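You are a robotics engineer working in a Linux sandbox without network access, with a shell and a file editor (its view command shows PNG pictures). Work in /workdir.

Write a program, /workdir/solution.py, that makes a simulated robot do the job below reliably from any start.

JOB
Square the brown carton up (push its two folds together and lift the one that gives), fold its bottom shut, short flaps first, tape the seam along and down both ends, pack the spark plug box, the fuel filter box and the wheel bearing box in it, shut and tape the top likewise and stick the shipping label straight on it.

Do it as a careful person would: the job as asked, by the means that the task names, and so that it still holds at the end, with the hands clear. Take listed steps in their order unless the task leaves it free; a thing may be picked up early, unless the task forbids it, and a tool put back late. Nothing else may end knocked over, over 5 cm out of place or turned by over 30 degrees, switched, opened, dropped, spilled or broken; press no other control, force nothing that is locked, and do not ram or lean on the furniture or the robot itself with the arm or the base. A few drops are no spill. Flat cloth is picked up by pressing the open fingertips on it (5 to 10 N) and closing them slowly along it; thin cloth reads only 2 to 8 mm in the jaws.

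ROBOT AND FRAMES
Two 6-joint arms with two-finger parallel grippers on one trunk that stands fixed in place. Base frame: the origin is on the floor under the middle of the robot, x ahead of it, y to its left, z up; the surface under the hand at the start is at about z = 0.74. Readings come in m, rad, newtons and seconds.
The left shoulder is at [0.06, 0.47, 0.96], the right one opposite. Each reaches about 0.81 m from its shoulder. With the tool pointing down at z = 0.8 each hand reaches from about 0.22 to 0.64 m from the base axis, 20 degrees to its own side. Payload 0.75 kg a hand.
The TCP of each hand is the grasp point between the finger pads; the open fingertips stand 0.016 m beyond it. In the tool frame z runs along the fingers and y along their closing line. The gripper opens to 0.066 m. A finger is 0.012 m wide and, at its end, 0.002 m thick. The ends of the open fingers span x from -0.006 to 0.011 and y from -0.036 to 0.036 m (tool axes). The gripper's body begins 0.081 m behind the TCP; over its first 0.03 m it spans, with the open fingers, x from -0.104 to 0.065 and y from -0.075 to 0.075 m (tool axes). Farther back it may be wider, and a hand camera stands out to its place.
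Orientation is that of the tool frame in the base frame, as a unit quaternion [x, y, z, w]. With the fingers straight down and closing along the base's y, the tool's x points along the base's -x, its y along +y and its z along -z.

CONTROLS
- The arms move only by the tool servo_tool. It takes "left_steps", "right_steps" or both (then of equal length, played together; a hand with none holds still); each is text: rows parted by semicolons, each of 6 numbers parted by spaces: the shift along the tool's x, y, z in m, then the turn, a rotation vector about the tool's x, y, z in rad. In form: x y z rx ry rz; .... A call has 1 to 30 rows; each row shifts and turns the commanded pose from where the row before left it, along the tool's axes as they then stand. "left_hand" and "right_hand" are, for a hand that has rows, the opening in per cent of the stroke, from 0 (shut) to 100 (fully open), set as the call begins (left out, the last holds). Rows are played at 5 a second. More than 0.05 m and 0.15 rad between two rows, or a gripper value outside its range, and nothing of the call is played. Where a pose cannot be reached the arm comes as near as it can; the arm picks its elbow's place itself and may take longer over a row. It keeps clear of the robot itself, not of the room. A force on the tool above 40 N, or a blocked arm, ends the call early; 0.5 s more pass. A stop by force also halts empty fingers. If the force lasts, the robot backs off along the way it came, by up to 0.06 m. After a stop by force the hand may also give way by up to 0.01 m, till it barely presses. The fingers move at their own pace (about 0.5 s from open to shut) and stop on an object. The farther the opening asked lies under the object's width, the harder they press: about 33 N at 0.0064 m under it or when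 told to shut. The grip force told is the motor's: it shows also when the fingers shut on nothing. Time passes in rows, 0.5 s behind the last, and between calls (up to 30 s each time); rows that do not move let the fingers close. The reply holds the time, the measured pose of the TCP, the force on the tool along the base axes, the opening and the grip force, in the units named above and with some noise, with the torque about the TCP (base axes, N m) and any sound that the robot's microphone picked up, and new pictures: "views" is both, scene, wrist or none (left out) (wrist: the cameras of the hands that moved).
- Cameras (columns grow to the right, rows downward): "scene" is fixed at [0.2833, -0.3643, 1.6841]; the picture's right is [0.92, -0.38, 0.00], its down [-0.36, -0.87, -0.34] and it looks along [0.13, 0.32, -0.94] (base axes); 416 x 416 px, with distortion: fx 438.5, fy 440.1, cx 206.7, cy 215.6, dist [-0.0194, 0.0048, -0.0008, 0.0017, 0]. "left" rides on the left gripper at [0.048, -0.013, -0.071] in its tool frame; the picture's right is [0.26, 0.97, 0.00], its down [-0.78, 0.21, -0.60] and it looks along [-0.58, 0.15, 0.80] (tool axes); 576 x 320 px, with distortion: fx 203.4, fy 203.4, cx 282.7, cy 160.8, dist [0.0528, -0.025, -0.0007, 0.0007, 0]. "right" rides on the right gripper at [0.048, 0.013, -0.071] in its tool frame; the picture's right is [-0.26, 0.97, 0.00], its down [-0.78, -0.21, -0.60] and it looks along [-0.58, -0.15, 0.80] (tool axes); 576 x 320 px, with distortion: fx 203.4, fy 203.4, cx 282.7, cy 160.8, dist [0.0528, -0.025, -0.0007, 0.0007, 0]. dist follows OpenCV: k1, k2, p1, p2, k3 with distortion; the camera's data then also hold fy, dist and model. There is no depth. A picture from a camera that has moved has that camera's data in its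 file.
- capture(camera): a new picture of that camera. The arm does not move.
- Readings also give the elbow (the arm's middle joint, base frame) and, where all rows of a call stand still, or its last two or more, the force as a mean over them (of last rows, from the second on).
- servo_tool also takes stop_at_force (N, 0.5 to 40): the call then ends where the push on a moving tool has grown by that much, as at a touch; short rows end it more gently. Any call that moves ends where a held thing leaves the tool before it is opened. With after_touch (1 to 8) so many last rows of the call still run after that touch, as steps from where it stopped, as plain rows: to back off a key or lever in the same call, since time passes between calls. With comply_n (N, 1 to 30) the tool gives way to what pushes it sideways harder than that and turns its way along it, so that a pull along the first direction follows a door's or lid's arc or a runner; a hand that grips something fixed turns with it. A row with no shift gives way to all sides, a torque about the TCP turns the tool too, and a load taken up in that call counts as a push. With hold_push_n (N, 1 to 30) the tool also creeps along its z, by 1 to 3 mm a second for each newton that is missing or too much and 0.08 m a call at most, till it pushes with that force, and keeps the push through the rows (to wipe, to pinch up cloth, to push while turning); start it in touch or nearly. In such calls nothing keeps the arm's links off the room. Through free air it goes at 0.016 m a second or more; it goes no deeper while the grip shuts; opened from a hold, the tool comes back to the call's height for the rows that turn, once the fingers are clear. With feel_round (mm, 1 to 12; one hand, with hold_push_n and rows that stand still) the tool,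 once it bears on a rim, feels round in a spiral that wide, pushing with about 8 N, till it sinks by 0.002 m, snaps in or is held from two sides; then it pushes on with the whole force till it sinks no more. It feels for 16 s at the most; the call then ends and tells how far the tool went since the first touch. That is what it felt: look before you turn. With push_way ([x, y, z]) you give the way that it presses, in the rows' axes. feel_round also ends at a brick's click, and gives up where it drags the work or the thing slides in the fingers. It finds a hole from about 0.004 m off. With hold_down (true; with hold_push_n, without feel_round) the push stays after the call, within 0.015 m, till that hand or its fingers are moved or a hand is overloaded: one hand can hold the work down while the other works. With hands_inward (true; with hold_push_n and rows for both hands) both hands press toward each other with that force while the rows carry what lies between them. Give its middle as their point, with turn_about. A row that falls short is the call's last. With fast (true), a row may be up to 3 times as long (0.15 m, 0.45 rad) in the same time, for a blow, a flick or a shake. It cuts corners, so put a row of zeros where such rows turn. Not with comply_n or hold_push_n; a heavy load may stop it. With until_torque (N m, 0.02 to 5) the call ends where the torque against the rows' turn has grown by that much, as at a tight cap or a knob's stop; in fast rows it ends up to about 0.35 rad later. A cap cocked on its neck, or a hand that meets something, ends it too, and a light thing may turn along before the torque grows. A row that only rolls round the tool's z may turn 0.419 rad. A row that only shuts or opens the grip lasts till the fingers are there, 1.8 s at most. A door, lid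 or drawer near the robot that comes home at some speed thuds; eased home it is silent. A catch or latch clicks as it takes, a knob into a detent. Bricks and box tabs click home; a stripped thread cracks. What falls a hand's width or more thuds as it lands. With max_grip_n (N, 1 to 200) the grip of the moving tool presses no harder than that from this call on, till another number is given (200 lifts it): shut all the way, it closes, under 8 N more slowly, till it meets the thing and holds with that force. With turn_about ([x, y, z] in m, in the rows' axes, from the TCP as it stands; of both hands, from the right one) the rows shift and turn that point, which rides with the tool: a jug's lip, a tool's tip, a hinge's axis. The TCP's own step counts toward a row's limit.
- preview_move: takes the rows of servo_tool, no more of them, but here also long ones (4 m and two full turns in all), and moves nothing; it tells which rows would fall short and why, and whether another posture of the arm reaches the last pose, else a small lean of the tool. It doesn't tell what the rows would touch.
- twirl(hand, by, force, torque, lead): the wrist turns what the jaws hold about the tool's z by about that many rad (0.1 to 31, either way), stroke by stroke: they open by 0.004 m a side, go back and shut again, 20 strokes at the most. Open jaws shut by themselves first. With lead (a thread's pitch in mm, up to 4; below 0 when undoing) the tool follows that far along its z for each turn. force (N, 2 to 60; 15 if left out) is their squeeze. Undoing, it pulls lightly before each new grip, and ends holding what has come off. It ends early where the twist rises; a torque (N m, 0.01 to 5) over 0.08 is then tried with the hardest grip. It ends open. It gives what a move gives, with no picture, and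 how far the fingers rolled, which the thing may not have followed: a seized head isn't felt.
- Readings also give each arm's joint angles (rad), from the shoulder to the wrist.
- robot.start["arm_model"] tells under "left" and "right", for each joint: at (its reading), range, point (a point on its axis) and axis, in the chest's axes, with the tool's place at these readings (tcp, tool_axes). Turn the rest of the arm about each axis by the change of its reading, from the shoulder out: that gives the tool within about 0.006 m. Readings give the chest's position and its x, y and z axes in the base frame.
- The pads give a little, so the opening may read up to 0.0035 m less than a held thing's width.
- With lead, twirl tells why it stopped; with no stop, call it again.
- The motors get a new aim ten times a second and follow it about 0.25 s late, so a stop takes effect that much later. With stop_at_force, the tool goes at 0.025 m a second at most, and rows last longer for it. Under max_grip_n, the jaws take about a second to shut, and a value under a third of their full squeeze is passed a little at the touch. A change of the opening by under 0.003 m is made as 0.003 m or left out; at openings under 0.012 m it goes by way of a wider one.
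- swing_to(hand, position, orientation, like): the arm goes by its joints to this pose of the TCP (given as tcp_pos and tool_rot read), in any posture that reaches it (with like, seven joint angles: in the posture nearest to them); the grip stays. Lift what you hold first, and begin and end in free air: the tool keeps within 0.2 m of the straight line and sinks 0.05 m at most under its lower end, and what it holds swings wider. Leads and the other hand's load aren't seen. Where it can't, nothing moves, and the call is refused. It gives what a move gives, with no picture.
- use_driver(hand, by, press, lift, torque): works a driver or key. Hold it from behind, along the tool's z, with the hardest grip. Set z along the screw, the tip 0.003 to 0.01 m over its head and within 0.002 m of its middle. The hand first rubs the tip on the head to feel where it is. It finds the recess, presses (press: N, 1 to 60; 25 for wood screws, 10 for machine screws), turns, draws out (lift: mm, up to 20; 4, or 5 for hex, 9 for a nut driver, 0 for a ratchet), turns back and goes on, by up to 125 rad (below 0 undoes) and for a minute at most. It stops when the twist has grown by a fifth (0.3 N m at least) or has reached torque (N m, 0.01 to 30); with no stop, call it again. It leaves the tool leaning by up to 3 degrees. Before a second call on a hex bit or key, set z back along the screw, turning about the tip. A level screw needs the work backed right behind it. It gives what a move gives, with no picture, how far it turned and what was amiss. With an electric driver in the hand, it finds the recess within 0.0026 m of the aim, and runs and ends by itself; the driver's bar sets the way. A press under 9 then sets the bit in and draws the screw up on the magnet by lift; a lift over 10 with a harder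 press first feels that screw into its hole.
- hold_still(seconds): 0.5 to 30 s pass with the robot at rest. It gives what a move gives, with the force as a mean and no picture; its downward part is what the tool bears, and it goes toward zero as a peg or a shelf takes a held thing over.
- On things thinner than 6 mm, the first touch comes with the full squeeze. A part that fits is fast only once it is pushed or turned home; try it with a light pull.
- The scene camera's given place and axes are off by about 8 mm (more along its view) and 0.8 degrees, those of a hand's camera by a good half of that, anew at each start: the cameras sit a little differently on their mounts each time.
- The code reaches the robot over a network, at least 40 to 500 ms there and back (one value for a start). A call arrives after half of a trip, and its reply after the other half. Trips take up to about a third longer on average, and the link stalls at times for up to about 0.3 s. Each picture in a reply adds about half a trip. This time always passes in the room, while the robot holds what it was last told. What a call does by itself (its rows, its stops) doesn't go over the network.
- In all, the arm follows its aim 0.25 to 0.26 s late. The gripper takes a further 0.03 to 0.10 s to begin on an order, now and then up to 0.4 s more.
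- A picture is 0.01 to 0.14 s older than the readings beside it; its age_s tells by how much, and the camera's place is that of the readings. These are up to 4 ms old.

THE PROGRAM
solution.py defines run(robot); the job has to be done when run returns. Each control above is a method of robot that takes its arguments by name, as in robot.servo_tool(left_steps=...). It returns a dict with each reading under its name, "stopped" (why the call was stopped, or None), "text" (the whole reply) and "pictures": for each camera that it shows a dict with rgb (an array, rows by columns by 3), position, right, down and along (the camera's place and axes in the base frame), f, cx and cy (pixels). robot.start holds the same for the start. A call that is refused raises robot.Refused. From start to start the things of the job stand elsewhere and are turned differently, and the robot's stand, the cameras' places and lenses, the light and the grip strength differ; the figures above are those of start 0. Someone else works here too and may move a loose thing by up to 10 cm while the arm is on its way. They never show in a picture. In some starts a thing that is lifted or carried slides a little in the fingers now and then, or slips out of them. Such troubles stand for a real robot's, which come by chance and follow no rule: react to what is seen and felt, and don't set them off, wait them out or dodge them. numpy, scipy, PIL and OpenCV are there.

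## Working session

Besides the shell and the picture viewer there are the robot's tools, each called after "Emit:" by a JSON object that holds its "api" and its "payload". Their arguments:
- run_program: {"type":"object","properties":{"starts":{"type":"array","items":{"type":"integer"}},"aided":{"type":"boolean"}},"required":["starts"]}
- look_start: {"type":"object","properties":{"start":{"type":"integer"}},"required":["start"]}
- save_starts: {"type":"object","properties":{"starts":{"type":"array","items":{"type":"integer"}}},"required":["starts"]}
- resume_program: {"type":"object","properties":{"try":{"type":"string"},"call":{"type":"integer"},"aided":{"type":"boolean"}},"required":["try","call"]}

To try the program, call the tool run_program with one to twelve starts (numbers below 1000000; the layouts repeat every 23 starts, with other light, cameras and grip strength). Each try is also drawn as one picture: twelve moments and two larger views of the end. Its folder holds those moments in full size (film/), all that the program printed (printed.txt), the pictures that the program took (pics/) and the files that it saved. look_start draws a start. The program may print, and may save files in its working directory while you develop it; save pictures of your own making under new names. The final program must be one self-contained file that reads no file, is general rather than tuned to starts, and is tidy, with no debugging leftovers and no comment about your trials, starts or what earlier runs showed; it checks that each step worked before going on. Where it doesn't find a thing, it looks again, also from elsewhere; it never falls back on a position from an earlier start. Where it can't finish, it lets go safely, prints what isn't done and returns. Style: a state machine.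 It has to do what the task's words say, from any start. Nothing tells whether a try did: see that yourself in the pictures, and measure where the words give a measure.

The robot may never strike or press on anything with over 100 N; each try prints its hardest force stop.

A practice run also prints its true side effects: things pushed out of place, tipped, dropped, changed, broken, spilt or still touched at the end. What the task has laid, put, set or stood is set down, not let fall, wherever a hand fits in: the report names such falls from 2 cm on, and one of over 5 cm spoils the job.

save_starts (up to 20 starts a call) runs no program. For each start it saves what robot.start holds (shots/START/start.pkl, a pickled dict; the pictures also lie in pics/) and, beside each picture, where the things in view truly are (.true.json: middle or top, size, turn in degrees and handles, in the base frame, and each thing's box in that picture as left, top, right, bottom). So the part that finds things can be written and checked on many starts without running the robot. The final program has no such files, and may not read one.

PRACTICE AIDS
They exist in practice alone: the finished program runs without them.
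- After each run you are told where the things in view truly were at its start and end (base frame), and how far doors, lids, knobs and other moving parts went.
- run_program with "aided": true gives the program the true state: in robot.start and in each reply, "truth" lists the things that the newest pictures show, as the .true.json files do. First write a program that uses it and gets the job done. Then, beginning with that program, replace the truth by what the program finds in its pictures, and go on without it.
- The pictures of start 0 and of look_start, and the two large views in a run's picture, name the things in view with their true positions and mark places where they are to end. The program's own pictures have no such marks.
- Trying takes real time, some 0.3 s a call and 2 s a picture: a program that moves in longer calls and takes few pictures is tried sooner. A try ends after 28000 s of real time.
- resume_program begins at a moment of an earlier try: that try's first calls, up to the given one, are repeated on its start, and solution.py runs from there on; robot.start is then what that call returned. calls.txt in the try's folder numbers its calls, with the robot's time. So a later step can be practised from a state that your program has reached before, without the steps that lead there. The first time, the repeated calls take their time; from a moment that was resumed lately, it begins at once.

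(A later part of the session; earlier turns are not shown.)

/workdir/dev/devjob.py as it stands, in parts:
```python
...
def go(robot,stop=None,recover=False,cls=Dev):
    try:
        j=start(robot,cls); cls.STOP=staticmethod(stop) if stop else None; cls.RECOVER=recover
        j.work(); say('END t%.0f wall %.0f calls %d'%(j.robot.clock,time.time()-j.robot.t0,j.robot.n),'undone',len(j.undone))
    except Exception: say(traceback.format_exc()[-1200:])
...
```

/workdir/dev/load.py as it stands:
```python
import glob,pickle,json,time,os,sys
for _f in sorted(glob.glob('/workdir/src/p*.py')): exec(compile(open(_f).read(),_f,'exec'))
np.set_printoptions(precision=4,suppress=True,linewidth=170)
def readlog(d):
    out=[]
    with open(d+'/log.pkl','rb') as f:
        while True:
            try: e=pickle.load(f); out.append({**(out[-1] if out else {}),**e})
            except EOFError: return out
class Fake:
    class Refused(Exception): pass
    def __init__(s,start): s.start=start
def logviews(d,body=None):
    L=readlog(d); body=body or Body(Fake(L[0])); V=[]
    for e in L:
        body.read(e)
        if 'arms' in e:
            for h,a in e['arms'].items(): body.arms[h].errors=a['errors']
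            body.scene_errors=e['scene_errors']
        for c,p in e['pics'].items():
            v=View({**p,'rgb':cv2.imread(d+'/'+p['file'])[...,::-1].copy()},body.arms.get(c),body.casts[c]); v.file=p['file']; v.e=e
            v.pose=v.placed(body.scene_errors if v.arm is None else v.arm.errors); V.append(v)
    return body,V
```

```bash
cd /workdir; cat src/p8_job.py
```

```text
# ---------------------------------------------------------------- taping

GUN_VIA = gun_over(flat(0.52, 0.34, 20 * DEG), 0, 0.92, -35)   # where the gun hangs between its board and the carton
WALL, TOP = END + SHEET + ROLLER, LID + ROLLER                 # the roller's middle on an end and on top
SEAM = np.r_[-END - vec(0.034, 0.024, 0.013), np.linspace(-0.1, 0.1, 11), END + vec(0.013, 0.024, 0.034)]     # end to end
GUN_PLAY = (0.008, 0.001, 0.0005, 0.01, 0.1)                   # how far the gun may shift and turn between the fingers
LEGS = {"bottom": (0.006, -49), "top": (0.014, -44)}           # the roller's lowest place on the ends, and its lean there
EYES_ENDS = ((0.26, 0.1, 0.17), (0.23, 0.17, 0.2))


class Taper(Folder):
    """The states that use the tape gun. The right hand holds the long flaps down meanwhile."""

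    gun = gun_place = gun_hold = handle_width = None
    gun_dropped = False
    pried = 0.0                                   # how far a push on the roller has turned the handle between the fingers

    def fetch_gun(self):
        """Takes the gun by its handle and rolls it up on the rim of its roll, where the fingers can bear it."""
        gun, left = self.gun, self.left
        self.find(gun, [left], swing=math.pi)
        self.approach(gun, lambda: {left: grasping(gun.pose).back(0.07)}, -1, left_hand=70)
        self.move({left: grasping(gun.pose)}, speed=0.05)
        self.settle(left)
        self.grip(left, 0)
        self.pause(0.5)
        if not 0.016 < left.width < 0.028:
            raise Trouble("the handle of the tape gun is not in the fingers")
        place = gun.pose
        self.gun_place = self.gun_place if self.gun_dropped else place
        self.take(left, gun, left.pose.inv() @ place)
        self.gauge(left, (0.004, 0.002, 0.004, 0.03, 0.002, 0.01))
        gun.hold = (about(0.01 * Z, ry(-4.5 * DEG)) @ GUN_GRIP.inv()).shifted(gun.hold @ GUN_GRIP.p)
        self.move({left: [rolled(place, angle, -0.003 * cos(angle)) @ GUN_GRIP for angle in range(15, 86, 10)]},
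                  speed=0.06, spin=0.4, push={left: 1.5 * Z})
        left.load, left.probe = (GUN_MASS, gun.hold @ GUN_CENTRE), gun.hold.p
        self.move({left: rolled(place, 85, 0.1) @ gun.hold.inv()}, speed=0.06, push={left: 0 * Z})
        return "tape"

    def roll(self, *stations, speed=0.035, pry=0):
        """Leads the roller through stations: place along the seam, height, lean, and push forward and upward.

        If the push pries the fingers one way (1) or the other (-1), their opening tells by how much.
        """
        left, hold = self.left, self.gun_hold @ about(GUN_GRIP.p, rz(self.pried))
        self.follow([left], lambda _, *station: taping(hold, self.carton.pose, *station), stations, speed=speed, spin=0.35)
        self.expect([left], 0.016, "the roller has left its way")
        if pry:
            self.pried = pry * np.interp(left.width - self.handle_width, (0, 0.002, 0.004), (0, 9, 12)) * DEG

    def hold_down(self, pose):
        """Shifts the right hand's hold on the carton's top, while the roller keeps the carton down."""
        right = self.right
        self.press({right: 0 * Z}, 3)
        self.move({right: [right.target.back(0.03).shifted(0.01 * Z), pose.back(0.03).shifted(0.005 * Z)]})
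        self.move({right: pose}, speed=0.04)
        self.press({right: -20 * Z})

    def take_aim(self):
        """Brings the gun to the carton and looks where its roller is: the scene camera shows best how it points."""
        gun, left, K = self.gun, self.left, self.carton.pose
        way = (GUN_VIA, gun_over(flat(0.36, 0.2, 25 * DEG), 0, K.p[2] + 0.14, -35), gun_over(K, -0.14, 0.12, -42))
        self.move({left: [pose @ gun.hold.inv() for pose in way]})
        self.gauge(left, GUN_PLAY, 20.0)
        refine(gun, [self.look("scene")], [], (0.002, 0.002, 0.004, 0, 0.06), left.pose)
        self.gun_hold, self.handle_width, self.pried = left.pose.inv() @ gun.pose, left.width, 0.0
        left.probe = gun.hold.p

    def tape(self):
        """Lays one strip up the near end, along the seam and down the far end, and cuts it.

        On the ends the handle leans far over, so that the push on the roller hardly pries the fingers open.
        """
        K, (low, lean) = self.carton.pose, LEGS[self.end]
        self.take_aim()
        self.roll((-WALL - 0.009, 0.035, lean), speed=0.06)
        self.settle(self.left)
        self.heard = []
        self.roll((-WALL, low, lean), speed=0.02)
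        for tries, push in enumerate((4.5, 5.5, 6.5, 8)):
            start = low + 0.006 * tries
            self.roll(*[(-WALL, start, lean - 3 * tries, push)] * 3, pry=1)
            if "rip" in self.heard:
                break
        else:
            raise Trouble("the tape did not stick to the near end")
        for z in np.linspace(start, 0.045, 4)[1:]:
            self.roll((-WALL, z, np.interp(z, (low, 0.045), (lean, lean - 9)), push, 1), speed=0.02, pry=1)
        self.roll((-WALL, 0.052, lean - 8, 2, 1), speed=0.02, pry=1)
        self.heard = []
        self.roll((-WALL, 0.062, -48, 2, 1), (-0.123, 0.073, -34, 0.5, 1), speed=0.025, pry=1)
        self.roll((-0.106, 0.072, -12, 1.5, 0), speed=0.025)
        self.pried = 0.0
        self.roll((-0.104, TOP, -8, 1.5, -1), (-0.102, TOP, -8, 1.5, -5), (-0.099, TOP, -8, 1.5, -10), speed=0.01)
        self.roll((-0.085, TOP, -8, 1, -10))
        if "snap" in self.heard:
            print("The tape tore at the edge; beginning a new strip.")
            self.roll((-0.085, TOP, -8), (-0.1, 0.13, -20))
            return "tape"
        self.hold_down(holding_side(K))
        self.roll((0, TOP, -8, 1, -10), (0.06, TOP, 0, 1, -9), (0.1, TOP, 20, 1, -7))
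        self.hold_down(straddling(K @ Pose(-0.06 * X)))
        self.roll((0.104, TOP, 20, 1, -6), (0.127, 0.065, 25, 1, 0), (0.138, 0.054, 35, 0, -1), (0.138, 0.043, 60, 0, -1),
                  (0.133, 0.039, 89, 0, -0.5), (WALL, 0.04, 89), (WALL, 0.04, 89, -4), speed=0.02, pry=-1)
        for z in (0.038, 0.026, low):
            self.roll(*[(WALL, z, 89, -6, -1)] * 2, speed=0.02, pry=-1)
        self.heard = []
        for lean in range(48, 17, -6):
            self.roll((WALL, 0.018, lean, -2.5, 0))
            if self.heard[-1:] == ["snap"]:
                break
        self.roll((WALL + 0.025, 0.02, lean + 5))
        self.roll((0.17, 0.09, 35), speed=0.1)
        return "return_gun"

    def return_gun(self):
        """Lays the gun down where it lay, and takes the right hand off the carton."""
        gun, left, right = self.gun, self.left, self.right
        self.move({left: GUN_VIA @ gun.hold.inv()})
        self.gauge(left, GUN_PLAY, 20.0)
        tool = gun.hold.inv()
        self.move({left: [rolled(self.gun_place, 85, lift) @ tool for lift in (0.1, 0.015)]})
        self.settle(left)
        self.move({left: rolled(self.gun_place, 85) @ tool}, speed=0.03)
        left.load = (0.4 * GUN_MASS, left.load[1])
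        poses = [rolled(self.gun_place, angle) @ tool for angle in (75, 60, 45, 30, 22, 18, 15, 12, 10)]
        self.move({left: [pose for pose in poses if left.room(pose) > 0.01]}, speed=0.06, spin=0.4)
        self.leave(left, self.gun_place)
        self.grip(left, 0.046)
        self.move({left: grasping(self.gun_place).back(0.07)}, speed=0.06)
        self.press({right: 0 * Z})
        self.move({right: right.target.back(0.04).shifted(0.03 * Z)})
        return "check_seam"

    def tape_in(self, view):
        """At each point of SEAM, whether the view shows tape (1), bare card (-1) or neither (0)."""
        K, x = self.carton.pose, np.clip(SEAM, -END - SHEET, END + SHEET)
        across = np.r_[np.linspace(-0.012, 0.012, 10), np.linspace(0.044, 0.062, 5), np.linspace(-0.062, -0.044, 5)]
        points = np.stack([K @ np.column_stack([x, 0 * x + y, LID - abs(SEAM - x)]) for y in across], 1)
        normals = np.where((SEAM == x)[:, None], Z, np.outer(np.sign(x), K.R[:, 0]))
        sights = view.pose.p - points[:, 0]
        uv = view.project(points).reshape(len(SEAM), -1, 2)
        tints = pick(view.tints, uv).reshape(len(SEAM), 4, 5, 3).mean(2)      # two patches on the seam, two beside it
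        plain = view.shows(uv).reshape(len(SEAM), 4, 5).all(2) & (tints[..., 2] > 0.12)
        card = (tints * plain[..., None])[:, 2:].sum(1) / np.maximum(plain[:, 2:].sum(1), 1)[:, None]
        brighter, redder, _ = (tints[:, :2] - card[:, None]).T
        clear = plain[:, :2].all(1) & plain[:, 2:].any(1) & ((sights * normals).sum(1) > 0.3 * np.linalg.norm(sights, axis=1))
        return clear * np.sign((redder + 0.2 * np.maximum(brighter, 0)).min(0) - 0.045)

    def check_seam(self):
        """Looks from both ends whether the tape lies along the seam and down the walls. Its sheen may hide it in one view."""
        carton, seen = self.carton, [0 * SEAM]
        carton.taped = True
        for x, y, z in EYES_ENDS:
            views = self.look_at(carton.pose.p, {arm: carton.pose.R @ (arm.side * x, arm.side * y, z) for arm in self.both})
            if not self.fit(carton, views):
                views = self.find(carton, self.both)
            seen += map(self.tape_in, views[1:])
            taped = np.max(seen, 0) > 0
            if taped.all():
                break
        if (np.min(seen, 0)[~taped] < 0).any() or taped.mean() < 0.8:
            raise Trouble("the tape does not cover the seam and both ends")
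        self.undone.remove(f"shut and tape its {self.end}")
        return "lay_down" if self.end == "bottom" else "fetch_label"


# ---------------------------------------------------------------- packing and labelling

FLOOR = -0.0448
# Size and colours of each box; its place in the carton; the lean of the fingers, and how far along the box they grip.
SPARES = {"spark plug box": ((0.088, 0.026, 0.026), (RED, WHITE, UNCLEAR), (0.024, 0.014), 10, -0.01),
          "fuel filter box": ((0.07, 0.036, 0.034), (GREEN, WHITE, UNCLEAR, MAT), (0.02, -0.026), 10, -0.004),
          "wheel bearing box": ((0.048, 0.048, 0.024), (BLUE, WHITE, UNCLEAR), (-0.046, 0), 0, 0.008)}
LABEL_Y = -0.035
FEEDER = Pose((0.026, 0, -0.0755))                                             # its foot, from the label that it offers
DROOP = Pose(R=ry(33 * DEG)) @ Pose(0.04 * X)                                  # the label as it hangs from the fingertips
PEELING = ((-0.052, 0.008), (-0.08, 0.025), (-0.13, 0.06), (-0.16, 0.1))       # along and above the feeder
LAYING = ((-0.024, 0.054), (-0.033, 0.04), (-0.039, 0.025), (-0.042, 0.01))    # along and above the carton's top


class Job(Taper):
    """The states that find everything, pack the boxes and stick the label on."""

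    label = feeder = nip = None

    def take_stock(self):
        """Calibrates the arms and cameras, and finds everything on the table."""
        (blank, gun_board, spares), views, _ = survey(self)
        self.carton, self.gun, self.label = make_flat_carton(flat(*blank.place, TABLE)), make_gun(), make_label()
        self.boxes = [make_box(name, *spare[:2]) for name, spare in SPARES.items()]
        leaflet = make_leaflet()
        boards = [block("board", flat(*slab.place, TABLE), (*slab.size, 0.006)) for slab in (gun_board, spares)]
        self.spares_board = boards[1]
        self.things += [*boards, self.carton, block("tub", flat(0.7, -0.62, 0, TABLE), (0.5, 0.4, 0.11))]
        wanted = [(leaflet, (0.68, 0), 0.12, 0.1), (self.gun, gun_board.place, 0.2, math.pi)]
        wanted += [(thing, spares.place, 0.2, math.pi / 2) for thing in (self.label, *self.boxes)]
        for thing, near, reach, swing in wanted:
            thing.pose.p[:2] = near[:2]
            showing = [view for view in views if view.shows(view.project(thing.pose.p + 0.03 * Z))[0]]
            if not self.spot(thing, showing, reach, swing):
                self.find(thing, [self.left if near[1] > 0 else self.right], reach, swing)
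            self.things.append(thing)
        label = self.label
        if (label.pose.p[:2] - spares.place[:2]) @ label.pose.R[:2, 0] < 0:
            label.pose = label.pose @ Pose(R=rz(math.pi))
        self.feeder = block("feeder", label.pose @ FEEDER, (0.118, 0.12, 0.075))
        self.things.append(self.feeder)
        return "make_room"

    def best_pinch(self, box):
        """The tool's pose in the frame of a box that leaves the hand most room to pick it up."""
        (length, width, height), _, _, lean, along = SPARES[box.name]
        right, solids = self.right, self.obstacles(box, self.table)

        def worth(pinch):
            poses = [(box.pose @ pinch).shifted(up * Z) for up in (0, 0.03, 0.07)]
            room = min(right.room(pose, 1) for pose in poses)
            if room < 0.1:
                return -1.0
            postures = [right.ik(pose, 1) for pose in poses]
            gap = min(self.clearance(right, postures, solids, width + 0.02).min(), 0.012)
            return gap + 0.004 * min(room, 0.4) - 0.001 * abs(postures[0][5])

        headings = range(0, 360, 90 if length == width else 180)
        return max((pinching(Pose(), height, heading, lean, along) for heading in headings), key=worth)

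    def holds(self, box):
        return abs(self.right.width - SPARES[box.name][0][1]) < 0.006

    def fetch_box(self):
        box, right = self.boxes[0], self.right
        (_, width, height), _, _, lean, along = SPARES[box.name]
        self.find(box, [right], swing=math.pi / 2)
        self.approach(box, lambda: {right: (box.pose @ self.best_pinch(box)).shifted(0.045 * Z)}, 1,
                      right_hand=min(100, 100 * (width + 0.02) / STROKE))
        self.move({right: box.pose @ self.best_pinch(box)}, speed=0.05)
        self.settle(right)
        self.grip(right, 0, 12)
        self.pause(0.7)
        if not self.holds(box):
            raise Trouble(f"the {box.name} is not in the fingers")
        self.take(right, box, pinching(Pose(), height, 0, lean, along).inv())
        self.move({right: right.target.shifted(0.04 * Z)}, speed=0.05)
        return "pack"

    def pack(self):
        """Sets the box in the fingers down on the carton's floor."""
        box, right, carton = self.boxes[0], self.right, self.carton
        (_, _, height), _, (x, y), lean, along = SPARES[box.name]
        pinch = pinching(Pose(), height, 0, lean, along)

        def over():
            return carton.pose @ Pose((x / 2 - 0.02, y / 2 - 0.01, 0.11 + height / 2)) @ pinch

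        self.approach(carton, lambda: {right: over()}, 1, watch=[self.left])
        self.gauge(right, (0.006, 0.001, 0.004, 0.02, 0.15, 0.02))
        spot = carton.pose @ Pose((x, y, FLOOR + height / 2 + 0.002))
        lowest = (spot @ pinch @ box.hold @ box.cloud)[:, 2].min()
        down = (spot @ pinch).shifted((spot.p[2] - height / 2 - lowest) * Z)
        self.move({right: [down.shifted(up * Z) for up in (0.09, 0.02)]}, speed=0.07)
        self.settle(right)
        self.move({right: down}, speed=0.03)
        if not self.holds(box):
            raise Lost(f"the {box.name} has left the fingers")
        self.leave(right, spot)
        self.grip(right, right.width + 0.009, 12)
        self.move({right: [down.shifted(0.09 * Z), over()]}, speed=0.08)
        self.undone.remove(f"pack the {self.boxes.pop(0).name}")
        if not self.fit(carton, self.views(*self.both)):
            self.find(carton, self.both)
        return "place"

    def best_nip(self):
        """The turn of the fingers that leaves the hand room both at the feeder and over the carton."""
        right, solids = self.right, self.obstacles(self.label, self.feeder, self.carton)

        def worth(yaw):
            poses = [nipping(self.label.pose, yaw, *station) for station in PEELING]
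            poses += [nipping(self.carton.pose, yaw, x, LID + z, LABEL_Y) for x, z in LAYING]
            room = min(right.room(pose, -1) for pose in poses)
            if room < 0.05:
                return -1.0
            gap = self.clearance(right, [right.ik(pose, -1) for pose in poses], solids, 0.03).min()
            return min(gap, 0.02) + 0.05 * min(room, 0.2) - 0.00005 * abs(yaw)

        return max(range(-70, 71, 10), key=worth)

    def whiteness(self, views, pose):
        """How well the views agree with the label being at the pose: -1 to 1."""
        return votes(self.label.fixed, views, self.label.step, [pose])[0]

    def fetch_label(self):
        """Nips the end of the label that stands out from the feeder, and peels it off."""
        label, right = self.label, self.right
        if self.whiteness(self.find(label, [right])[-1:], label.pose) < 0.4:
            raise Trouble("the label is not on its feeder")
        self.feeder.pose = label.pose @ FEEDER
        yaw = self.nip = self.best_nip()
        self.approach(label, lambda: {right: nipping(label.pose, yaw, -0.085, 0.004)}, -1, right_hand=40, max_grip_n=200)
        self.move({right: [nipping(label.pose, yaw, x, 0) for x in (-0.07, -0.043 - 0.004 * abs(sin(yaw)))]}, speed=0.04)
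        self.settle(right, within=0.001)
        self.grip(right, 0)
        self.pause(0.7)
        self.move({right: [nipping(label.pose, yaw, *station) for station in PEELING]}, speed=0.03)
        views, hold = self.views(), nipping(Pose(), yaw, 0, 0).inv() @ DROOP
        if self.whiteness(views, right.pose @ hold) < self.whiteness(views, label.pose):
            raise Trouble("the label is still on its feeder")
        self.things.remove(label)
        self.take(right, label, hold)
        return "stick_label"

    def dab(self, point):
        """Presses the left fingertips on a point of the label, coming from above."""
        left, pose = self.left, resting(point, rz(self.carton.pose.yaw) @ slant(-90, 28))
        self.move({left: pose.shifted(0.014 * Z)}, speed=0.06)
        self.move({left: pose}, speed=0.025)
        self.press({left: -8 * Z})

    def lift_off(self, arm, height):
        self.press({arm: 0 * Z}, 2)
        self.move({arm: arm.target.shifted(height * Z)}, speed=0.06)

    def over_label(self):
        left = self.left
        self.travel({left: left.posture(resting(self.label.pose @ vec(0.02, 0, 0.05), rz(self.carton.pose.yaw) @ slant(-90, 28)), 1)},
                    left_hand=55)
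        self.anchor(left)

    def stick_label(self):
        """Lowers the label onto the top, free end first, and lets go of it once the left hand holds it down."""
        carton, label, (left, right) = self.carton, self.label, self.both

        def laying(x, z, y=0.0):
            return nipping(carton.pose, self.nip, x, LID + z, LABEL_Y + y)

        self.move({right: [laying(-0.09, 0.12, -0.05), laying(-0.024, 0.08)]})
        self.settle(right)
        views = self.find(carton, [left])
        label.pose = expected = right.pose @ label.hold
        if refine(label, views, [], (0.005, 0.005, 0.002, 0.01, 0.15, 0.15), expected @ DROOP.inv() @ Pose(R=DROOP.R), 12.0)[0] > 0.6:
            self.nip -= (expected.inv() @ label.pose).yaw / DEG
            label.hold = right.pose.inv() @ label.pose
        self.move({right: [laying(*station) for station in LAYING]}, speed=0.025)
        self.leave(right, carton.pose @ Pose((0, LABEL_Y, LID + 0.0005)))
        self.over_label()
        self.dab(label.pose @ (0.02 * X))
        self.grip(right, 0.008)
        self.move({right: laying(-0.062, 0.008)}, speed=0.02)
        self.move({right: laying(-0.1, 0.04)}, speed=0.04)
        self.lift_off(left, 0.04)
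        return "press_label"

    def press_label(self):
        """Dabs the label down all over, and looks how it sits."""
        carton, label = self.carton, self.label
        self.find(label, self.both, 0.06, 0.4)
        if (abs(carton.pose.inv() @ label.pose.p - LID * Z) > (END - 0.03, SIDE - 0.02, 0.005)).any():
            raise Trouble("the label does not lie on the carton")
        self.over_label()
        for x, y in ((-0.03, 0), (-0.03, 0.024), (-0.03, -0.024), (0.03, -0.024), (0.03, 0.024)):
            self.dab(label.pose @ vec(x, y, 0))
            self.lift_off(self.left, 0.014)
        self.fit(carton, self.find(label, self.both, 0.06, 0.4))
        seat = carton.pose.inv() @ label.pose
        if abs(wrap(seat.yaw, math.pi)) < 6 * DEG and abs(seat.p[0]) < END - 0.05 and abs(seat.p[1]) < SIDE - 0.03:
            self.undone.remove("stick the label straight on it")
        return "finish"
```

```bash
cd /workdir; ls runs/110_start53 runs/110_start53/pics | head -80; cat runs/110_start53/printed.txt; tail -30 runs/110_start53/calls.txt | cut -c1-200
```

```text
runs/110_start53:
calls.txt
film
film.png
pics
printed.txt
solution.py

runs/110_start53/pics:
000_left.json
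000_left.png
000_right.json
000_right.png
000_scene.json
000_scene.png
003_scene.json
003_scene.png
007_left.json
007_left.png
008_right.json
008_right.png
011_left.json
011_left.png
012_right.json
012_right.png
016_left.json
016_left.png
017_right.json
017_right.png
021_left.json
021_left.png
022_right.json
022_right.png
025_left.json
025_left.png
026_right.json
026_right.png
031_left.json
031_left.png
032_right.json
032_right.png
035_left.json
035_left.png
036_right.json
036_right.png
040_left.json
040_left.png
041_right.json
041_right.png
045_left.json
045_left.png
046_right.json
046_right.png
050_left.json
050_left.png
051_right.json
051_right.png
060_scene.json
060_scene.png
061_left.json
061_left.png
062_right.json
062_right.png
073_scene.json
073_scene.png
074_left.json
074_left.png
075_right.json
075_right.png
079_scene.json
079_scene.png
080_left.json
080_left.png
081_right.json
081_right.png
101_scene.json
101_scene.png
102_left.json
102_left.png
103_right.json
In stand_up: the carton is not where it was seen.
In find_carton: the carton does not lie in any way that can be worked on.
In stand_up: the carton is not where it was seen.
In find_carton: the carton does not lie in any way that can be worked on.
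In stand_up: the carton is not where it was seen.
In find_carton: the carton does not lie in any way that can be worked on.
In find_carton: the carton does not lie in any way that can be worked on.
Giving up after 6 tries at find_carton.
Not done: shut and tape its bottom; pack the spark plug box; pack the fuel filter box; pack the wheel bearing box; shut and tape its top; stick the label straight on it.
270 323.8 s capture
271 323.9 s capture
272 325.4 s servo_tool
273 326.6 s servo_tool
274 329.4 s servo_tool
275 330.6 s servo_tool
276 332.0 s servo_tool
277 335.1 s servo_tool
278 337.4 s servo_tool
279 337.4 s capture
280 337.6 s capture
281 337.7 s capture
282 340.1 s servo_tool
283 341.3 s servo_tool
284 344.3 s servo_tool
285 345.5 s servo_tool
286 346.9 s servo_tool
287 349.7 s servo_tool
288 353.4 s servo_tool
289 353.5 s capture
290 353.6 s capture
291 353.7 s capture
292 356.8 s servo_tool
293 358.0 s servo_tool
294 360.8 s servo_tool
295 362.0 s servo_tool
296 363.4 s servo_tool
297 366.4 s servo_tool
298 373.2 s servo_tool
299 375.9 s servo_tool
```

View /workdir/runs/110_start53/film.png

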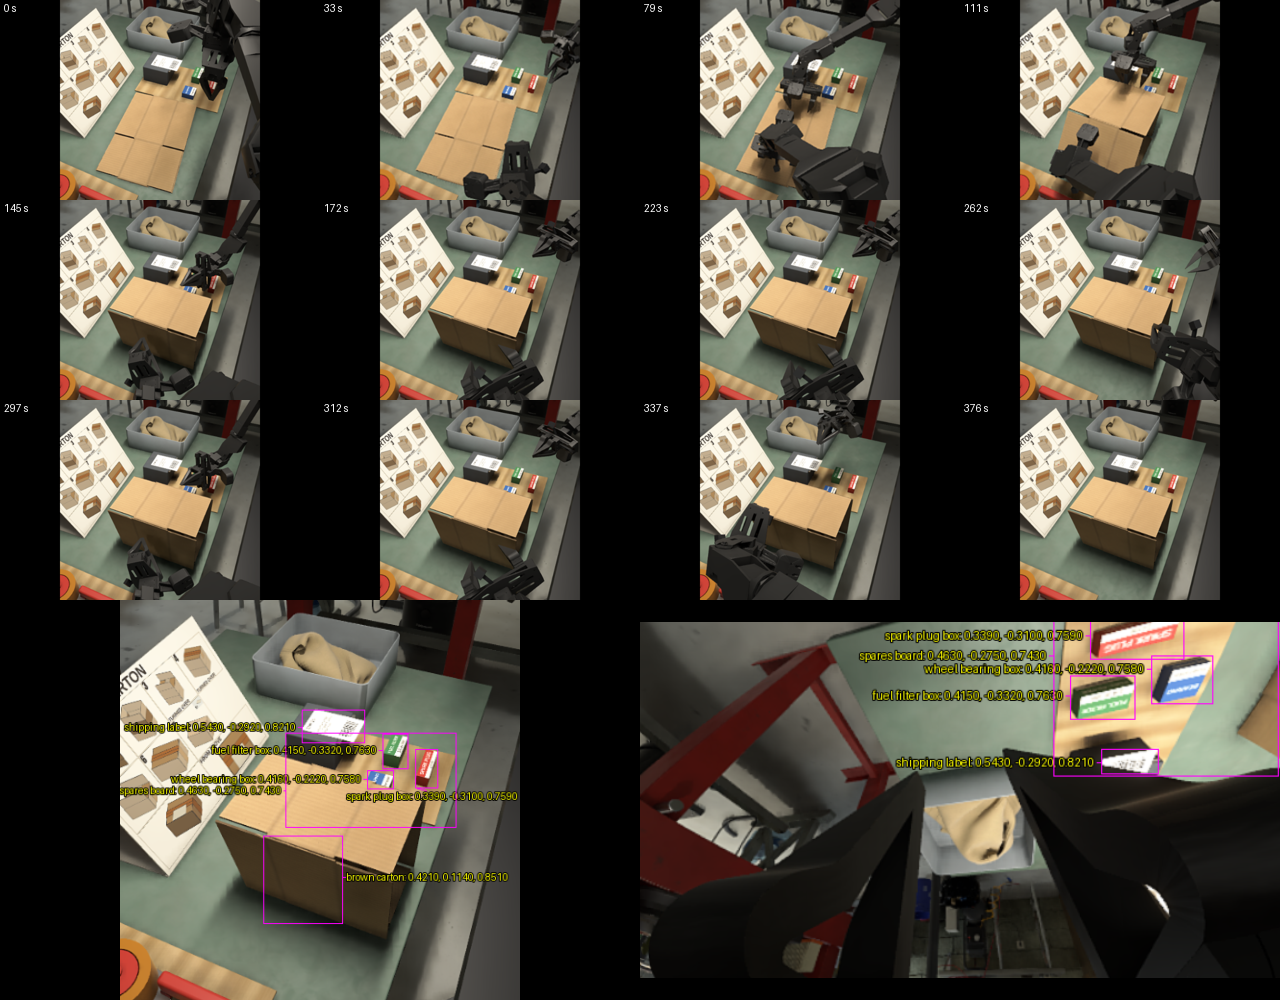

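```bash
cd /workdir; cat dev/rect.py; cat dev/devjob.py; cat dev/f7.py dev/use.sh dev/build.sh; ls dev; sed -n 1,100p src/p2_survey.py
```

```text
"""rect.py RUN_startN ckfile call... : rectified near wall | top | far wall per picture -> v/a.png"""
import sys; sys.path.insert(0,'/workdir/dev')
from devjob import *
def entries(run):
    out={}
    with open('/workdir/runs/%s/log.pkl'%run,'rb') as f:
        while True:
            try: e=pickle.load(f); out[e['n']]=e
            except EOFError: return out
def view_of(j,run,e):
    (c,p),=e['pics'].items(); p=dict(p); p['rgb']=cv2.imread('/workdir/runs/%s/%s'%(run,p['file']))[...,::-1]
    j.read(e); v=View(p,j.arms.get(c),j.casts[c]); v.pose=v.placed(j.scene_errors if v.arm is None else v.arm.errors); return v
def unfold(v,K,what='rgb'):
    s,y=np.meshgrid(np.arange(-0.22,0.22,0.001),np.arange(0.085,-0.085,-0.001))
    e=END+SHEET; P=np.stack([np.clip(s,-e,e),y,LID-np.maximum(abs(s)-e,0)],-1)
    uv=v.project(K@P).reshape(*s.shape,2); im=pick(np.ascontiguousarray(v.rgb),uv)
    eye=K.inv()@v.pose.p
    im[(s<-e)&(eye[0]>-e)|(s>e)&(eye[0]<e)]=0
    im[:8,(np.arange(440)+3)%10==0]=255
    return im
if __name__=='__main__':
    run=sys.argv[1]; j,n=pickle.load(open(glob.glob('/workdir/runs/%s/ck_%s*'%(run,sys.argv[2]))[0],'rb')); E=entries(run)
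    ims=[unfold(view_of(j,run,E[int(c)]),j.carton.pose) for c in sys.argv[3:]]
    cv2.imwrite('/workdir/v/a.png',cv2.resize(np.vstack(ims)[...,::-1],None,fx=1.6,fy=1.6))
"""Dev(Machine): logs, checkpoints per state (ck_<n>_<state>.pkl), resumes by clock+joints."""
from harness import *
import load
def mm(v): return np.round(np.asarray(v)*1000).astype(int).tolist()
def dg(v): return np.round(np.asarray(v)/DEG).astype(int).tolist()
def true_carton(T):
    g=lambda n:T.get(('brown carton '+n).strip())
    W={n:vec(*g(n)['centre']) for n in ('','back wall','left wall','right wall') if g(n)}
    fl=' '.join('%s%s%.0f'%(w[2][0].upper(),w[3][0],t['now']) for n,t in sorted(T.items()) for w in [n.split()] if n.endswith('flap') and abs(t['now'])>3)
    if len(W)<3: return 'walls %d %s'%(len(W),fl)
    for a,b,c,d in (('','back wall','left wall','right wall'),('left wall','right wall','','back wall')):
        for a,b in ((a,b),(b,a)):
            if a not in W: W[a]=W[c]+W[d]-W[b]
    c=np.mean(list(W.values()),0); x=W['left wall']-W['right wall']; y=W['']-W['back wall']
    s=math.asin(np.clip(unit(x)@unit(y),-1,1))/DEG
    if abs(unit(x)[2])>0.03 or abs(unit(y)[2])>0.03: fl+=' rise%.0f/%.0f'%(math.asin(unit(x)[2])/DEG,math.asin(unit(y)[2])/DEG)
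    if abs(unit(x)[2])<0.5: h=wrap(math.atan2(x[1],x[0]),math.pi)/DEG
    else: h=wrap(math.atan2(y[1],y[0])-math.pi/2,math.pi)/DEG
    return 'TRUE %s h%.1f s%.1f %s'%(mm(c),h,s,fl)
class Dev(Machine):
    STOP=None; RECOVER=False; QUIET=False
    def fit(s,thing,views):
        before=thing.pose; got=[]; real=load.refine
        def spy(*a,**k): r=real(*a,**k); got.append(r); got.append((thing.pose,thing.shape)); return r
        load.refine=spy
        try: ok=super().fit(thing,views)
        finally: load.refine=real
        if s.state!='take_stock' or not ok:
            (sh,n),(P,S)=got[:2]; d,a=before.gap(P); T=s.robot.fresh; t=''
            if thing.name=='carton': t='%s %s'%(dg(S[:5]),true_carton(T))
            else:
                nm={'flat carton':'brown carton','tape gun':'red tape gun','label':'shipping label'}.get(thing.name,thing.name)
                tt=[v for k,v in T.items() if k.endswith(nm)]
                if tt: t='TRUE %s y%.0f'%(mm(tt[0]['centre']),tt[0]['yaw'])
            say(' %d fit %s %s v%d %.2f/%d d%.0f,%.1f %s h%.1f %s'%(s.robot.n,thing.name[:6],'ok' if ok else 'NO',len(views),sh,n,d*1000,a/DEG,mm(P.p),math.atan2(-P.R[0,1],P.R[1,1])/DEG,t))
        return ok
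    def expect(s,arms,within,trouble):
        if max(a.miss for a in arms)>0.55*within:
            say(' %d exp %s: %s'%(s.robot.n,trouble[:22],' '.join('%s%s F%s'%(a.name[0],mm(a.pose.p-a.target.p),np.round(a.force).astype(int).tolist()) for a in arms)))
        super().expect(arms,within,trouble)
    def gauge(s,arm,*spread):
        before=arm.held.hold; super().gauge(arm,*spread); G=arm.pose@before; t=s.robot.fresh.get('red tape gun')
        if arm.held is s.gun: tr=gun_off(G,true_gun(t,G)) if t else ''
        else:
            t=[v for k,v in s.robot.fresh.items() if k.endswith(arm.held.name)]
            tr='%s yaw%.0f tilt%.0f'%(mm(G.inv()@vec(*t[0]['centre'])),wrap(t[0]['yaw']*DEG-G.yaw,math.pi/2)/DEG,t[0]['tilt']) if t else ''
        say(' %d gauge'%s.robot.n,gun_off(G,arm.held.pose),dg(arm.held.shape),'TRUE',tr)
    def take_aim(s):
        super().take_aim(); t=s.robot.fresh.get('red tape gun'); G=s.left.pose@s.gun.hold
        say(' %d aim'%s.robot.n,gun_off(G,s.gun.pose),'TRUE',gun_off(G,true_gun(t,G)) if t else '')
    def roll(s,*st,**k):
        super().roll(*st,**k); t=s.robot.fresh.get('red tape gun'); K=s.carton.pose; G=s.left.pose@s.gun.hold
        if t: G=true_gun(t,G)
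        k=K.inv()@G; say(' %d roll'%s.robot.n,[round(float(x),3) for x in st[-1]],'T' if t else 'm',mm(k.p),'lean %.0f ax %s'%(math.atan2(-k.R[0,0],-k.R[2,0])/DEG,dg(k.R[[0,2],2])),'r',mm(s.right.pose.p-s.right.target.p),'dw%.1f'%((s.left.width-s.handle_width)*1000))
    def tape_in(s,v):
        r=super().tape_in(v); keep=load.SEAM; d=np.arange(0.004,0.1,0.003); load.SEAM=np.r_[-END-SHEET-d,END+SHEET+d]
        try: f=super().tape_in(v).reshape(2,-1)
        finally: load.SEAM=keep
        if v.arm: say('  tape',v.arm.name[0],''.join('-.#'[int(x)+1] for x in r),'legs',[''.join('-.#'[int(x)+1] for x in row) for row in f if row.any()])
        return r
    TRACE={}
    def errs(s): return ' '.join('%s%s F%s'%(a.name[0],mm(a.pose.p-a.target.p),np.round(a.force).astype(int).tolist()) for a in s.both)
    def follow(s,arms,grip,stations,**o):
        k,cams=s.TRACE.get(grip.__name__,(0,()))
        if not k: return super().follow(arms,grip,stations,**o)
        for i in range(0,len(stations),k):
            super().follow(arms,grip,stations[i:i+k],**o); e=s.errs()
            for c in cams: s.look(c)
            say(' %d tr'%s.robot.n,[round(float(x),3) for x in stations[i:i+k][-1] if np.isscalar(x)][:3],e,true_carton(s.robot.fresh))
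    def checkpoint(s,name=None):
        if 'clock' not in s.robot.last: s.pause(0.5)
        px=s.robot; s.robot=None; e=px.last
        key=(round(e['clock'],2),tuple(np.round(s.left.q,3)),tuple(np.round(s.right.q,3)))
        fn='ck_%03d_%s.pkl'%(px.n,name or s.state); cls=s.__class__; s.__class__=Dev; pickle.dump((s,px.n),open(fn,'wb')); s.robot=px; s.__class__=cls
        with open('ck_index.txt','a') as f: f.write(json.dumps([key[0],key[1]+key[2],fn,px.n])+'\n')
    def step(s):
        if s.STOP and s.STOP(s): say('STOP before',s.state,s.end,'call',s.robot.n,'t%.0f'%s.robot.clock); s.state=None; return
        if s.robot.n: s.checkpoint()
        say('== %s %s call %d t%.0f'%(s.state,s.end,s.robot.n,s.robot.clock))
        super().step()
    def recover(s,trouble):
        say('TROUBLE',s.state,s.end,'call',s.robot.n,trouble,[l.strip().split('/')[-1] for l in traceback.format_exc().splitlines() if '/src/p' in l][1:4])
        for c in ('scene','left','right'): s.look(c)
        say(true_carton(s.robot.fresh)); s.troubles=getattr(s,'troubles',0)+1
        if s.troubles>s.RECOVER: return None
        return super().recover(trouble)
def start(robot,cls=Dev):
    e=robot.start
    if e['clock']<0.5:
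        px=Proxy(robot); j=cls(px); px.body=j; return j
    best=None
    for d,line in [(f.split('/')[-2],l) for f in sorted(glob.glob('/workdir/runs/*/ck_index.txt')) for l in open(f)]:
        t,q,fn,n=json.loads(line)
        qq=np.r_[np.delete(e['left_joint angles'],2),np.delete(e['right_joint angles'],2)] if 'left_joint angles' in e else np.array(q)
        miss=abs(t-e['clock'])+100*abs(qq-q).max()
        if best is None or miss<=best[0]: best=(miss,d,fn)
    j,n=pickle.load(open('/workdir/runs/%s/%s'%best[1:],'rb')); j.__class__=cls; j.troubles=0
    if 'blank' in j.__dict__ and j.carton is None: j.carton=j.blank
    if not hasattr(j,'undone'): j.visits=Counter(); j.undone=Machine(robot).undone
    px=Proxy(robot,n); j.robot=px; px.body=j; j.read(e); say('RESUMED',best); return j
def go(robot,stop=None,recover=False,cls=Dev):
    try:
        j=start(robot,cls); cls.STOP=staticmethod(stop) if stop else None; cls.RECOVER=recover
        j.work(); say('END t%.0f wall %.0f calls %d'%(j.robot.clock,time.time()-j.robot.t0,j.robot.n),'undone',len(j.undone))
    except Exception: say(traceback.format_exc()[-1200:])
def true_gun(t,G):
    from scipy.optimize import least_squares
    def f(x):
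        P=G@nudge(x)
        return np.r_[(P@vec(-0.141,0.05,0)-t['centre'])/0.0005,(P@vec(-0.234,0.033,0)-t['handles'][0])/0.0005,(math.acos(min(1,P.R[2,2]))/DEG-t['tilt'])/0.4,wrap(P.yaw-t['yaw']*DEG)/DEG/0.4*np.hypot(*P.R[:2,0]),x[3:]/0.1]
    return G@nudge(least_squares(f,np.zeros(6)).x)
def gun_off(G,P):
    D=G.inv()@P; return '%s %s'%(mm(D.p),np.round(rotvec(D.R)/DEG,1).tolist())
from devjob import *
def run(robot): go(robot,recover=2)
#!/bin/bash
printf "import sys; sys.path.insert(0,'/workdir/dev')\n" > /workdir/solution.py; cat /workdir/dev/$1.py >> /workdir/solution.py; date
#!/bin/bash
cat /workdir/src/p*.py > /workdir/solution.py; cd /workdir; python3 -c "import ast;ast.parse(open('solution.py').read())" && wc solution.py
__pycache__
base.py
bot.py
build.sh
calls.py
cam.py
crop.py
design.py
devjob.py
dry.py
dry2.sh
dryjob.py
e1.py
e10.py
e11.py
e12.py
e13.py
e14.py
e15.py
e16.py
e17.py
e18.py
e19.py
e2.py
e20.py
e21.py
e22.py
e23.py
e24.py
e25.py
e26.py
e27.py
e28.py
e29.py
e3.py
e30.py
e31.py
e32.py
e33.py
e34.py
e35.py
e36.py
e37.py
e38.py
e39.py
e4.py
e40.py
e5.py
e6.py
e7.py
e8.py
e9.py
ed.py
f1.py
f10.py
f11.py
f12.py
f2.py
f3.py
f4.py
f5.py
f6.py
f7.py
f8.py
f9.py
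felt.py
fit1.py
fric.py
g1.py
geo.py
harness.py
lg.sh
load.py
mkworlds.py
mkworlds2.py
mont.py
ortho.py
plan.py
pnp.py
rect.py
s1.py
see.py
show.py
steps.py
t1.py
t10.py
t11.py
t12.py
t13.py
t14.py
t15.py
t16.py
t17.py
t18.py
t19.py
t2.py
t20.py
t21.py
t22.py
t23.py
t24.py
t25.py
t26.py
t27.py
t28.py
t29.py
t3.py
t30.py
t31.py
t32.py
t33.py
t34.py
t35.py
t36.py
t37.py
t38.py
t39.py
t4.py
t40.py
t41.py
t42.py
t43.py
t5.py
t50.py
t6.py
t60.py
t61.py
t62.py
t63.py
t7.py
t8.py
t9.py
truth0.py
txt.py
use.sh
world.py
worlds.pkl
worlds2.pkl


# ---------------------------------------------------------------- survey

def balance(views):
    """Sets the colour cast of one camera by the green of the table."""
    tints = []
    for view in views:
        uv = view.project(lattice((0.3, -0.5, TABLE), (0.66, 0.5, TABLE), 0.01))
        tints += [pick(view.tints, uv[None])[0][view.shows(uv)]]
    tints = np.vstack(tints)
    tints = tints[(tints[:, 0] > 4.1) & (tints[:, 1] < -0.02)]
    green = np.median(tints[tints[:, 1] < np.percentile(tints[:, 1], 70)], axis=0)
    views[0].cast += np.clip(green - (4.75, -0.16, 0.07), (-0.5, -0.1, -0.12), (0.5, 0.1, 0.12))


def ridge_points(image, least):
    """Sub-pixel places where the image rises most steeply, and the way it rises there."""
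    gx, gy = (cv2.GaussianBlur(cv2.Sobel(image, cv2.CV_32F, i, 1 - i) / 8, (0, 0), 0.7) for i in (1, 0))
    slope = np.hypot(gx, gy)
    v, u = np.nonzero(slope > max(least, np.percentile(slope, 85)))
    uv, peak = np.column_stack([u, v]).astype(float), slope[v, u]
    way = np.column_stack([gx[v, u], gy[v, u]]) / peak[:, None]
    before, after = pick(slope, np.stack([uv - way, uv + way], 1)).T
    keep = (peak > before) & (peak >= after)
    uv += way * (0.5 * (before - after) / np.minimum(before - 2 * peak + after, -1e-9))[:, None]
    return uv[keep], way[keep]


def tan_edges(view):
    """Rays to the border between card or wood and the table, and its inward normals."""
    r, g, _ = np.moveaxis(view.smooth, 2, 0)
    uv, way = ridge_points((r - g) / cv2.GaussianBlur(r + g, (0, 0), 3), 0.015)
    beside = uv[:, None] + way[:, None] * vec(3, 4, -3, -4)[:, None]
    keep = (pick(view.colours, beside, cv2.INTER_NEAREST) == (TAN, TAN, MAT, MAT)).all(1)
    if not keep.any():
        return np.zeros((0, 3)), np.zeros((0, 2))
    return view.sights(uv[keep][::3]), way[keep][::3]


class Slab:
    """A flat tan thing on the table: the flat carton or a board.

    Each stretch of its outline is given as: outward normal, from and to along the side, and the
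    distance out and height of its upper and of its lower edge.
    """

    def __init__(self, size, stretches, near, reach, yaws):
        self.size, self.near, self.reach, self.yaws = size, near, reach, yaws
        self.normals = np.array([s[0] for s in stretches])
        self.figures = np.array([s[1:] for s in stretches])
        self.place = None

    def sides(self, place, eye):
        """Both ends and the outward normal of each stretch, as seen from the eye."""
        frame = flat(*place, TABLE)
        eye = frame.inv() @ eye
        first, last, out1, z1, out2, z2 = self.figures.T
        out = self.normals @ eye
        upper = (out1 - out) / (eye[2] - z1) > (out2 - out) / (eye[2] - z2)
        middle = self.normals * np.where(upper, out1, out2)[:, None] + np.where(upper, z1, z2)[:, None] * Z
        along = abs(self.normals[:, [1, 0, 2]])
        return (frame @ (middle + along * first[:, None]), frame @ (middle + along * last[:, None]),
                self.normals @ frame.R.T)


def board(size, near):
    a, b = size[0] / 2, size[1] / 2
    stretches = [(n, -along, along, out, 0.006, out, 0.0005) for n, out, along in
                 ((X, a, b), (-X, a, b), (Y, b, a), (-Y, b, a))]
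    return Slab(size, stretches, near, 0.16, (-90, 90))


def flat_carton():
    stretches = [(Y, -0.045, 0.045, 0.185, 0.006, 0.185, 0.0005), (-Y, -0.045, 0.045, 0.185, 0.012, 0.185, 0.005)]
    for n in (X, -X):
        flap = sorted(n[0] * vec(0.055, 0.12))
        stretches += [(n, 0.04, 0.18, 0.1225, 0.009, 0.1258, 0.002), (n, -0.03, 0.03, 0.1258, 0.012, 0.1258, 0.0005),
                      (n, -0.18, -0.04, 0.1258, 0.012, 0.1225, 0.003),
                      (Y, *flap, 0.182, 0.006, 0.182, 0.0005), (-Y, *flap, 0.182, 0.012, 0.182, 0.005)]
    return Slab((0.252, 0.366), stretches, (0.45, 0.02), 0.16, (-45, 46))


class Plan:
    """A level grid of points over the table."""

    def __init__(self, low, high, step):
        self.step = step
        self.xs, self.ys = (np.arange(a, b, step) for a, b in zip(low, high))
        self.x, self.y = np.meshgrid(self.xs, self.ys, indexing="ij")

    def warp(self, view, image, z):
        points = np.stack([self.x, self.y, np.full_like(self.x, z)], -1)
        return pick(image.astype(np.float32), view.project(points).reshape(*self.x.shape, 2))

    def box_kernel(self, size, yaw, rim):
        """Masks of a turned rectangle and of a rim round it."""
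        n = int((math.hypot(*size) / 2 + rim) / self.step) + 1
        x, y = np.meshgrid(*[np.arange(-n, n + 1) * self.step] * 2, indexing="ij")
        c, s = math.cos(yaw), math.sin(yaw)
```

```bash
cd /workdir; cat > dev/f13.py <<'E'
from devjob import *
def run(robot): go(robot,recover=1)
E
dev/use.sh f13; cat runs/110_start64/printed.txt; cat dev/lg.sh; cat dev/harness.py
```

```text
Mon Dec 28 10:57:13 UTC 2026
In square: the carton did not open between the hands.
In fetch_box: the move was stopped: stopped in row 5 (right hand): the force on the tool passed its limit at 41 N (the readings are from after the stop); the commanded pose is now the measured one.
In fetch_box: the move was stopped: stopped in row 5 (right hand): the force on the tool passed its limit at 57 N (the readings are from after the stop); the commanded pose is now the measured one.
In fetch_box: the move was stopped: stopped in row 5 (right hand): the force on the tool passed its limit at 47 N (the readings are from after the stop); the commanded pose is now the measured one.
In fetch_box: the move was stopped: stopped in row 5 (right hand): the force on the tool passed its limit at 45 N (the readings are from after the stop); the commanded pose is now the measured one.
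Giving up after 4 tries at fetch_box.
Not done: pack the fuel filter box; pack the wheel bearing box; shut and tape its top; stick the label straight on it.
#!/bin/bash
# dev/lg.sh RUN [grep pattern] [tail n]: logs of all starts of a run (default newest)
r=${1:-$(ls -d /workdir/runs/* | tail -1 | xargs basename | cut -d_ -f1)}
for d in $(ls -d /workdir/runs/${r}* | sort -V); do echo "--- $(basename $d)"; grep -E "${2:-.}" $d/log.txt | tail -${3:-1000} | cut -c1-${W:-200} | sed -E 's/, /,/g'; done
from load import *
import traceback
class Proxy:
    def __init__(s,robot,n=0):
        s._r=robot; s.start=robot.start; s.Refused=robot.Refused; s.n=n; s.truth={}; s.t0=time.time(); s.clock=0; s.body=None; s.take(robot.start,'start',{})
    def take(s,r,name,kw):
        s.fresh={t['name']:t for t in r.get('truth') or []}; s.truth.update(s.fresh); s.clock=r.get('clock',s.clock); s.last=r
        e={k:v for k,v in r.items() if k!='pictures'}; e.update(call=name,kw=kw,n=s.n,wall=time.time()-s.t0,pics={})
        if s.body: e['arms']={h:dict(goal=a.goal.copy(),errors=a.errors.copy(),sent=a.sent.p.copy(),sentR=a.sent.R.copy(),push=a.push.copy()) for h,a in s.body.arms.items()}; e['scene_errors']=s.body.scene_errors
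        for c,p in (r.get('pictures') or {}).items():
            e['pics'][c]={k:v for k,v in p.items() if k!='rgb'}; fn='p%04d_%s.png'%(s.n,c); e['pics'][c]['file']=fn
            cv2.imwrite(fn,p['rgb'][...,::-1])
        with open('log.pkl','ab') as f: pickle.dump(e,f)
        for line in r.get('text','').split('\n'):
            if not line.startswith(('clock','left','right','chest','pictures','truth','taken')) and line.strip(): say('  #%d %s'%(s.n,line[:200]))
        return r
    def __getattr__(s,name):
        def f(**kw):
            r=getattr(s._r,name)(**kw); s.n+=1; return s.take(r,name,kw)
        return f
_log=[]
def say(*a):
    if not _log: _log.append(open('log.txt','w'))
    print(*a,file=_log[0],flush=True)
class NS: pass
def begin(robot,ck=None):
    if ck is None:
        px=Proxy(robot); body=Body(px); st=NS()
    else:
        body,st,n=pickle.load(open('/workdir/runs/'+ck+'.pkl','rb')); px=Proxy(robot,n); body.robot=px; body.read(robot.start)
    px.body=body; return body,st
def mark(body,st,name):
    px=body.robot; body.robot=None
    pickle.dump((body,st,px.n),open(name+'.pkl','wb')); body.robot=px; say('MARK',name,'call',px.n,'t',px.clock,'wall %.0f'%(time.time()-px.t0))
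def rep(body,tag=''):
    px=body.robot; out=[]
    for a in body.arms.values():
        out.append('%s e%s F%s w%.0f'%(a.name[0],np.round((a.pose.p-a.target.p)*1000).astype(int).tolist(),np.round(a.force).astype(int).tolist(),a.width*1000))
    T=px.fresh; c=''
    for n,t in sorted(T.items()):
        if 'now' in t: w=n.split(); c+=' %s%s:%.0f'%(w[2][0].upper(),w[3][0],t['now'])
    if 'brown carton' in T: t=T['brown carton']; c+=' C%s y%.0f t%s'%(t['centre'],t['yaw'],t['tilt'])
    say('%d %s'%(px.n,tag),*out,'|',c)
def snap(body,tag='',*cams):
    V=[body.look(c) for c in cams or ['scene']]; rep(body,tag); return V
def guarded(f):
    def run(robot):
        try: f(robot)
        except Exception: say(traceback.format_exc()[-900:])
    return run
def peek(b,arm,eye,tgt,low=0.80,keep=None,pitch=-0.3,go=True):
    """put the arm's camera at eye, looking at tgt (a little above the fingers)"""
    if not hasattr(arm,'seat'): arm.seat=b.look(arm.name).seat
    pts=np.vstack([HAND_BODY,finger_points(arm.width)]); best=[]
    for roll in np.arange(0,360,15)*DEG:
        T=Pose(eye,aim(vec(*tgt)-vec(*eye),vec(1,0.01,0.013))@rz(roll)@rx(pitch))@arm.seat.inv(); P=T@pts
        if P[:,2].min()>low and arm.room(T)>0.1 and (keep is None or keep(P)): best.append((abs(arm.ik(T)-arm.goal).max(),roll,T))
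    if not best: say('no peek',eye); return None
    T=min(best,key=lambda x:x[0])[2]
    if go: b.sweep({arm:arm.ik(T)}); b.call('hold_still',seconds=0.5); return b.look(arm.name)
    return T
def cpose(b):
    """true pose of the carton from its walls: x from right wall to left wall, z along the tube (toward the top flaps)"""
    T=b.robot.fresh; g=lambda n:T.get('brown carton '+n)
    return {n:vec(*t['centre']) for n in ('left wall','right wall','back wall') for t in [g(n)] if t},{n:vec(*t['axis']) for n in ('left wall','right wall','back wall') for t in [g(n)] if t}
```

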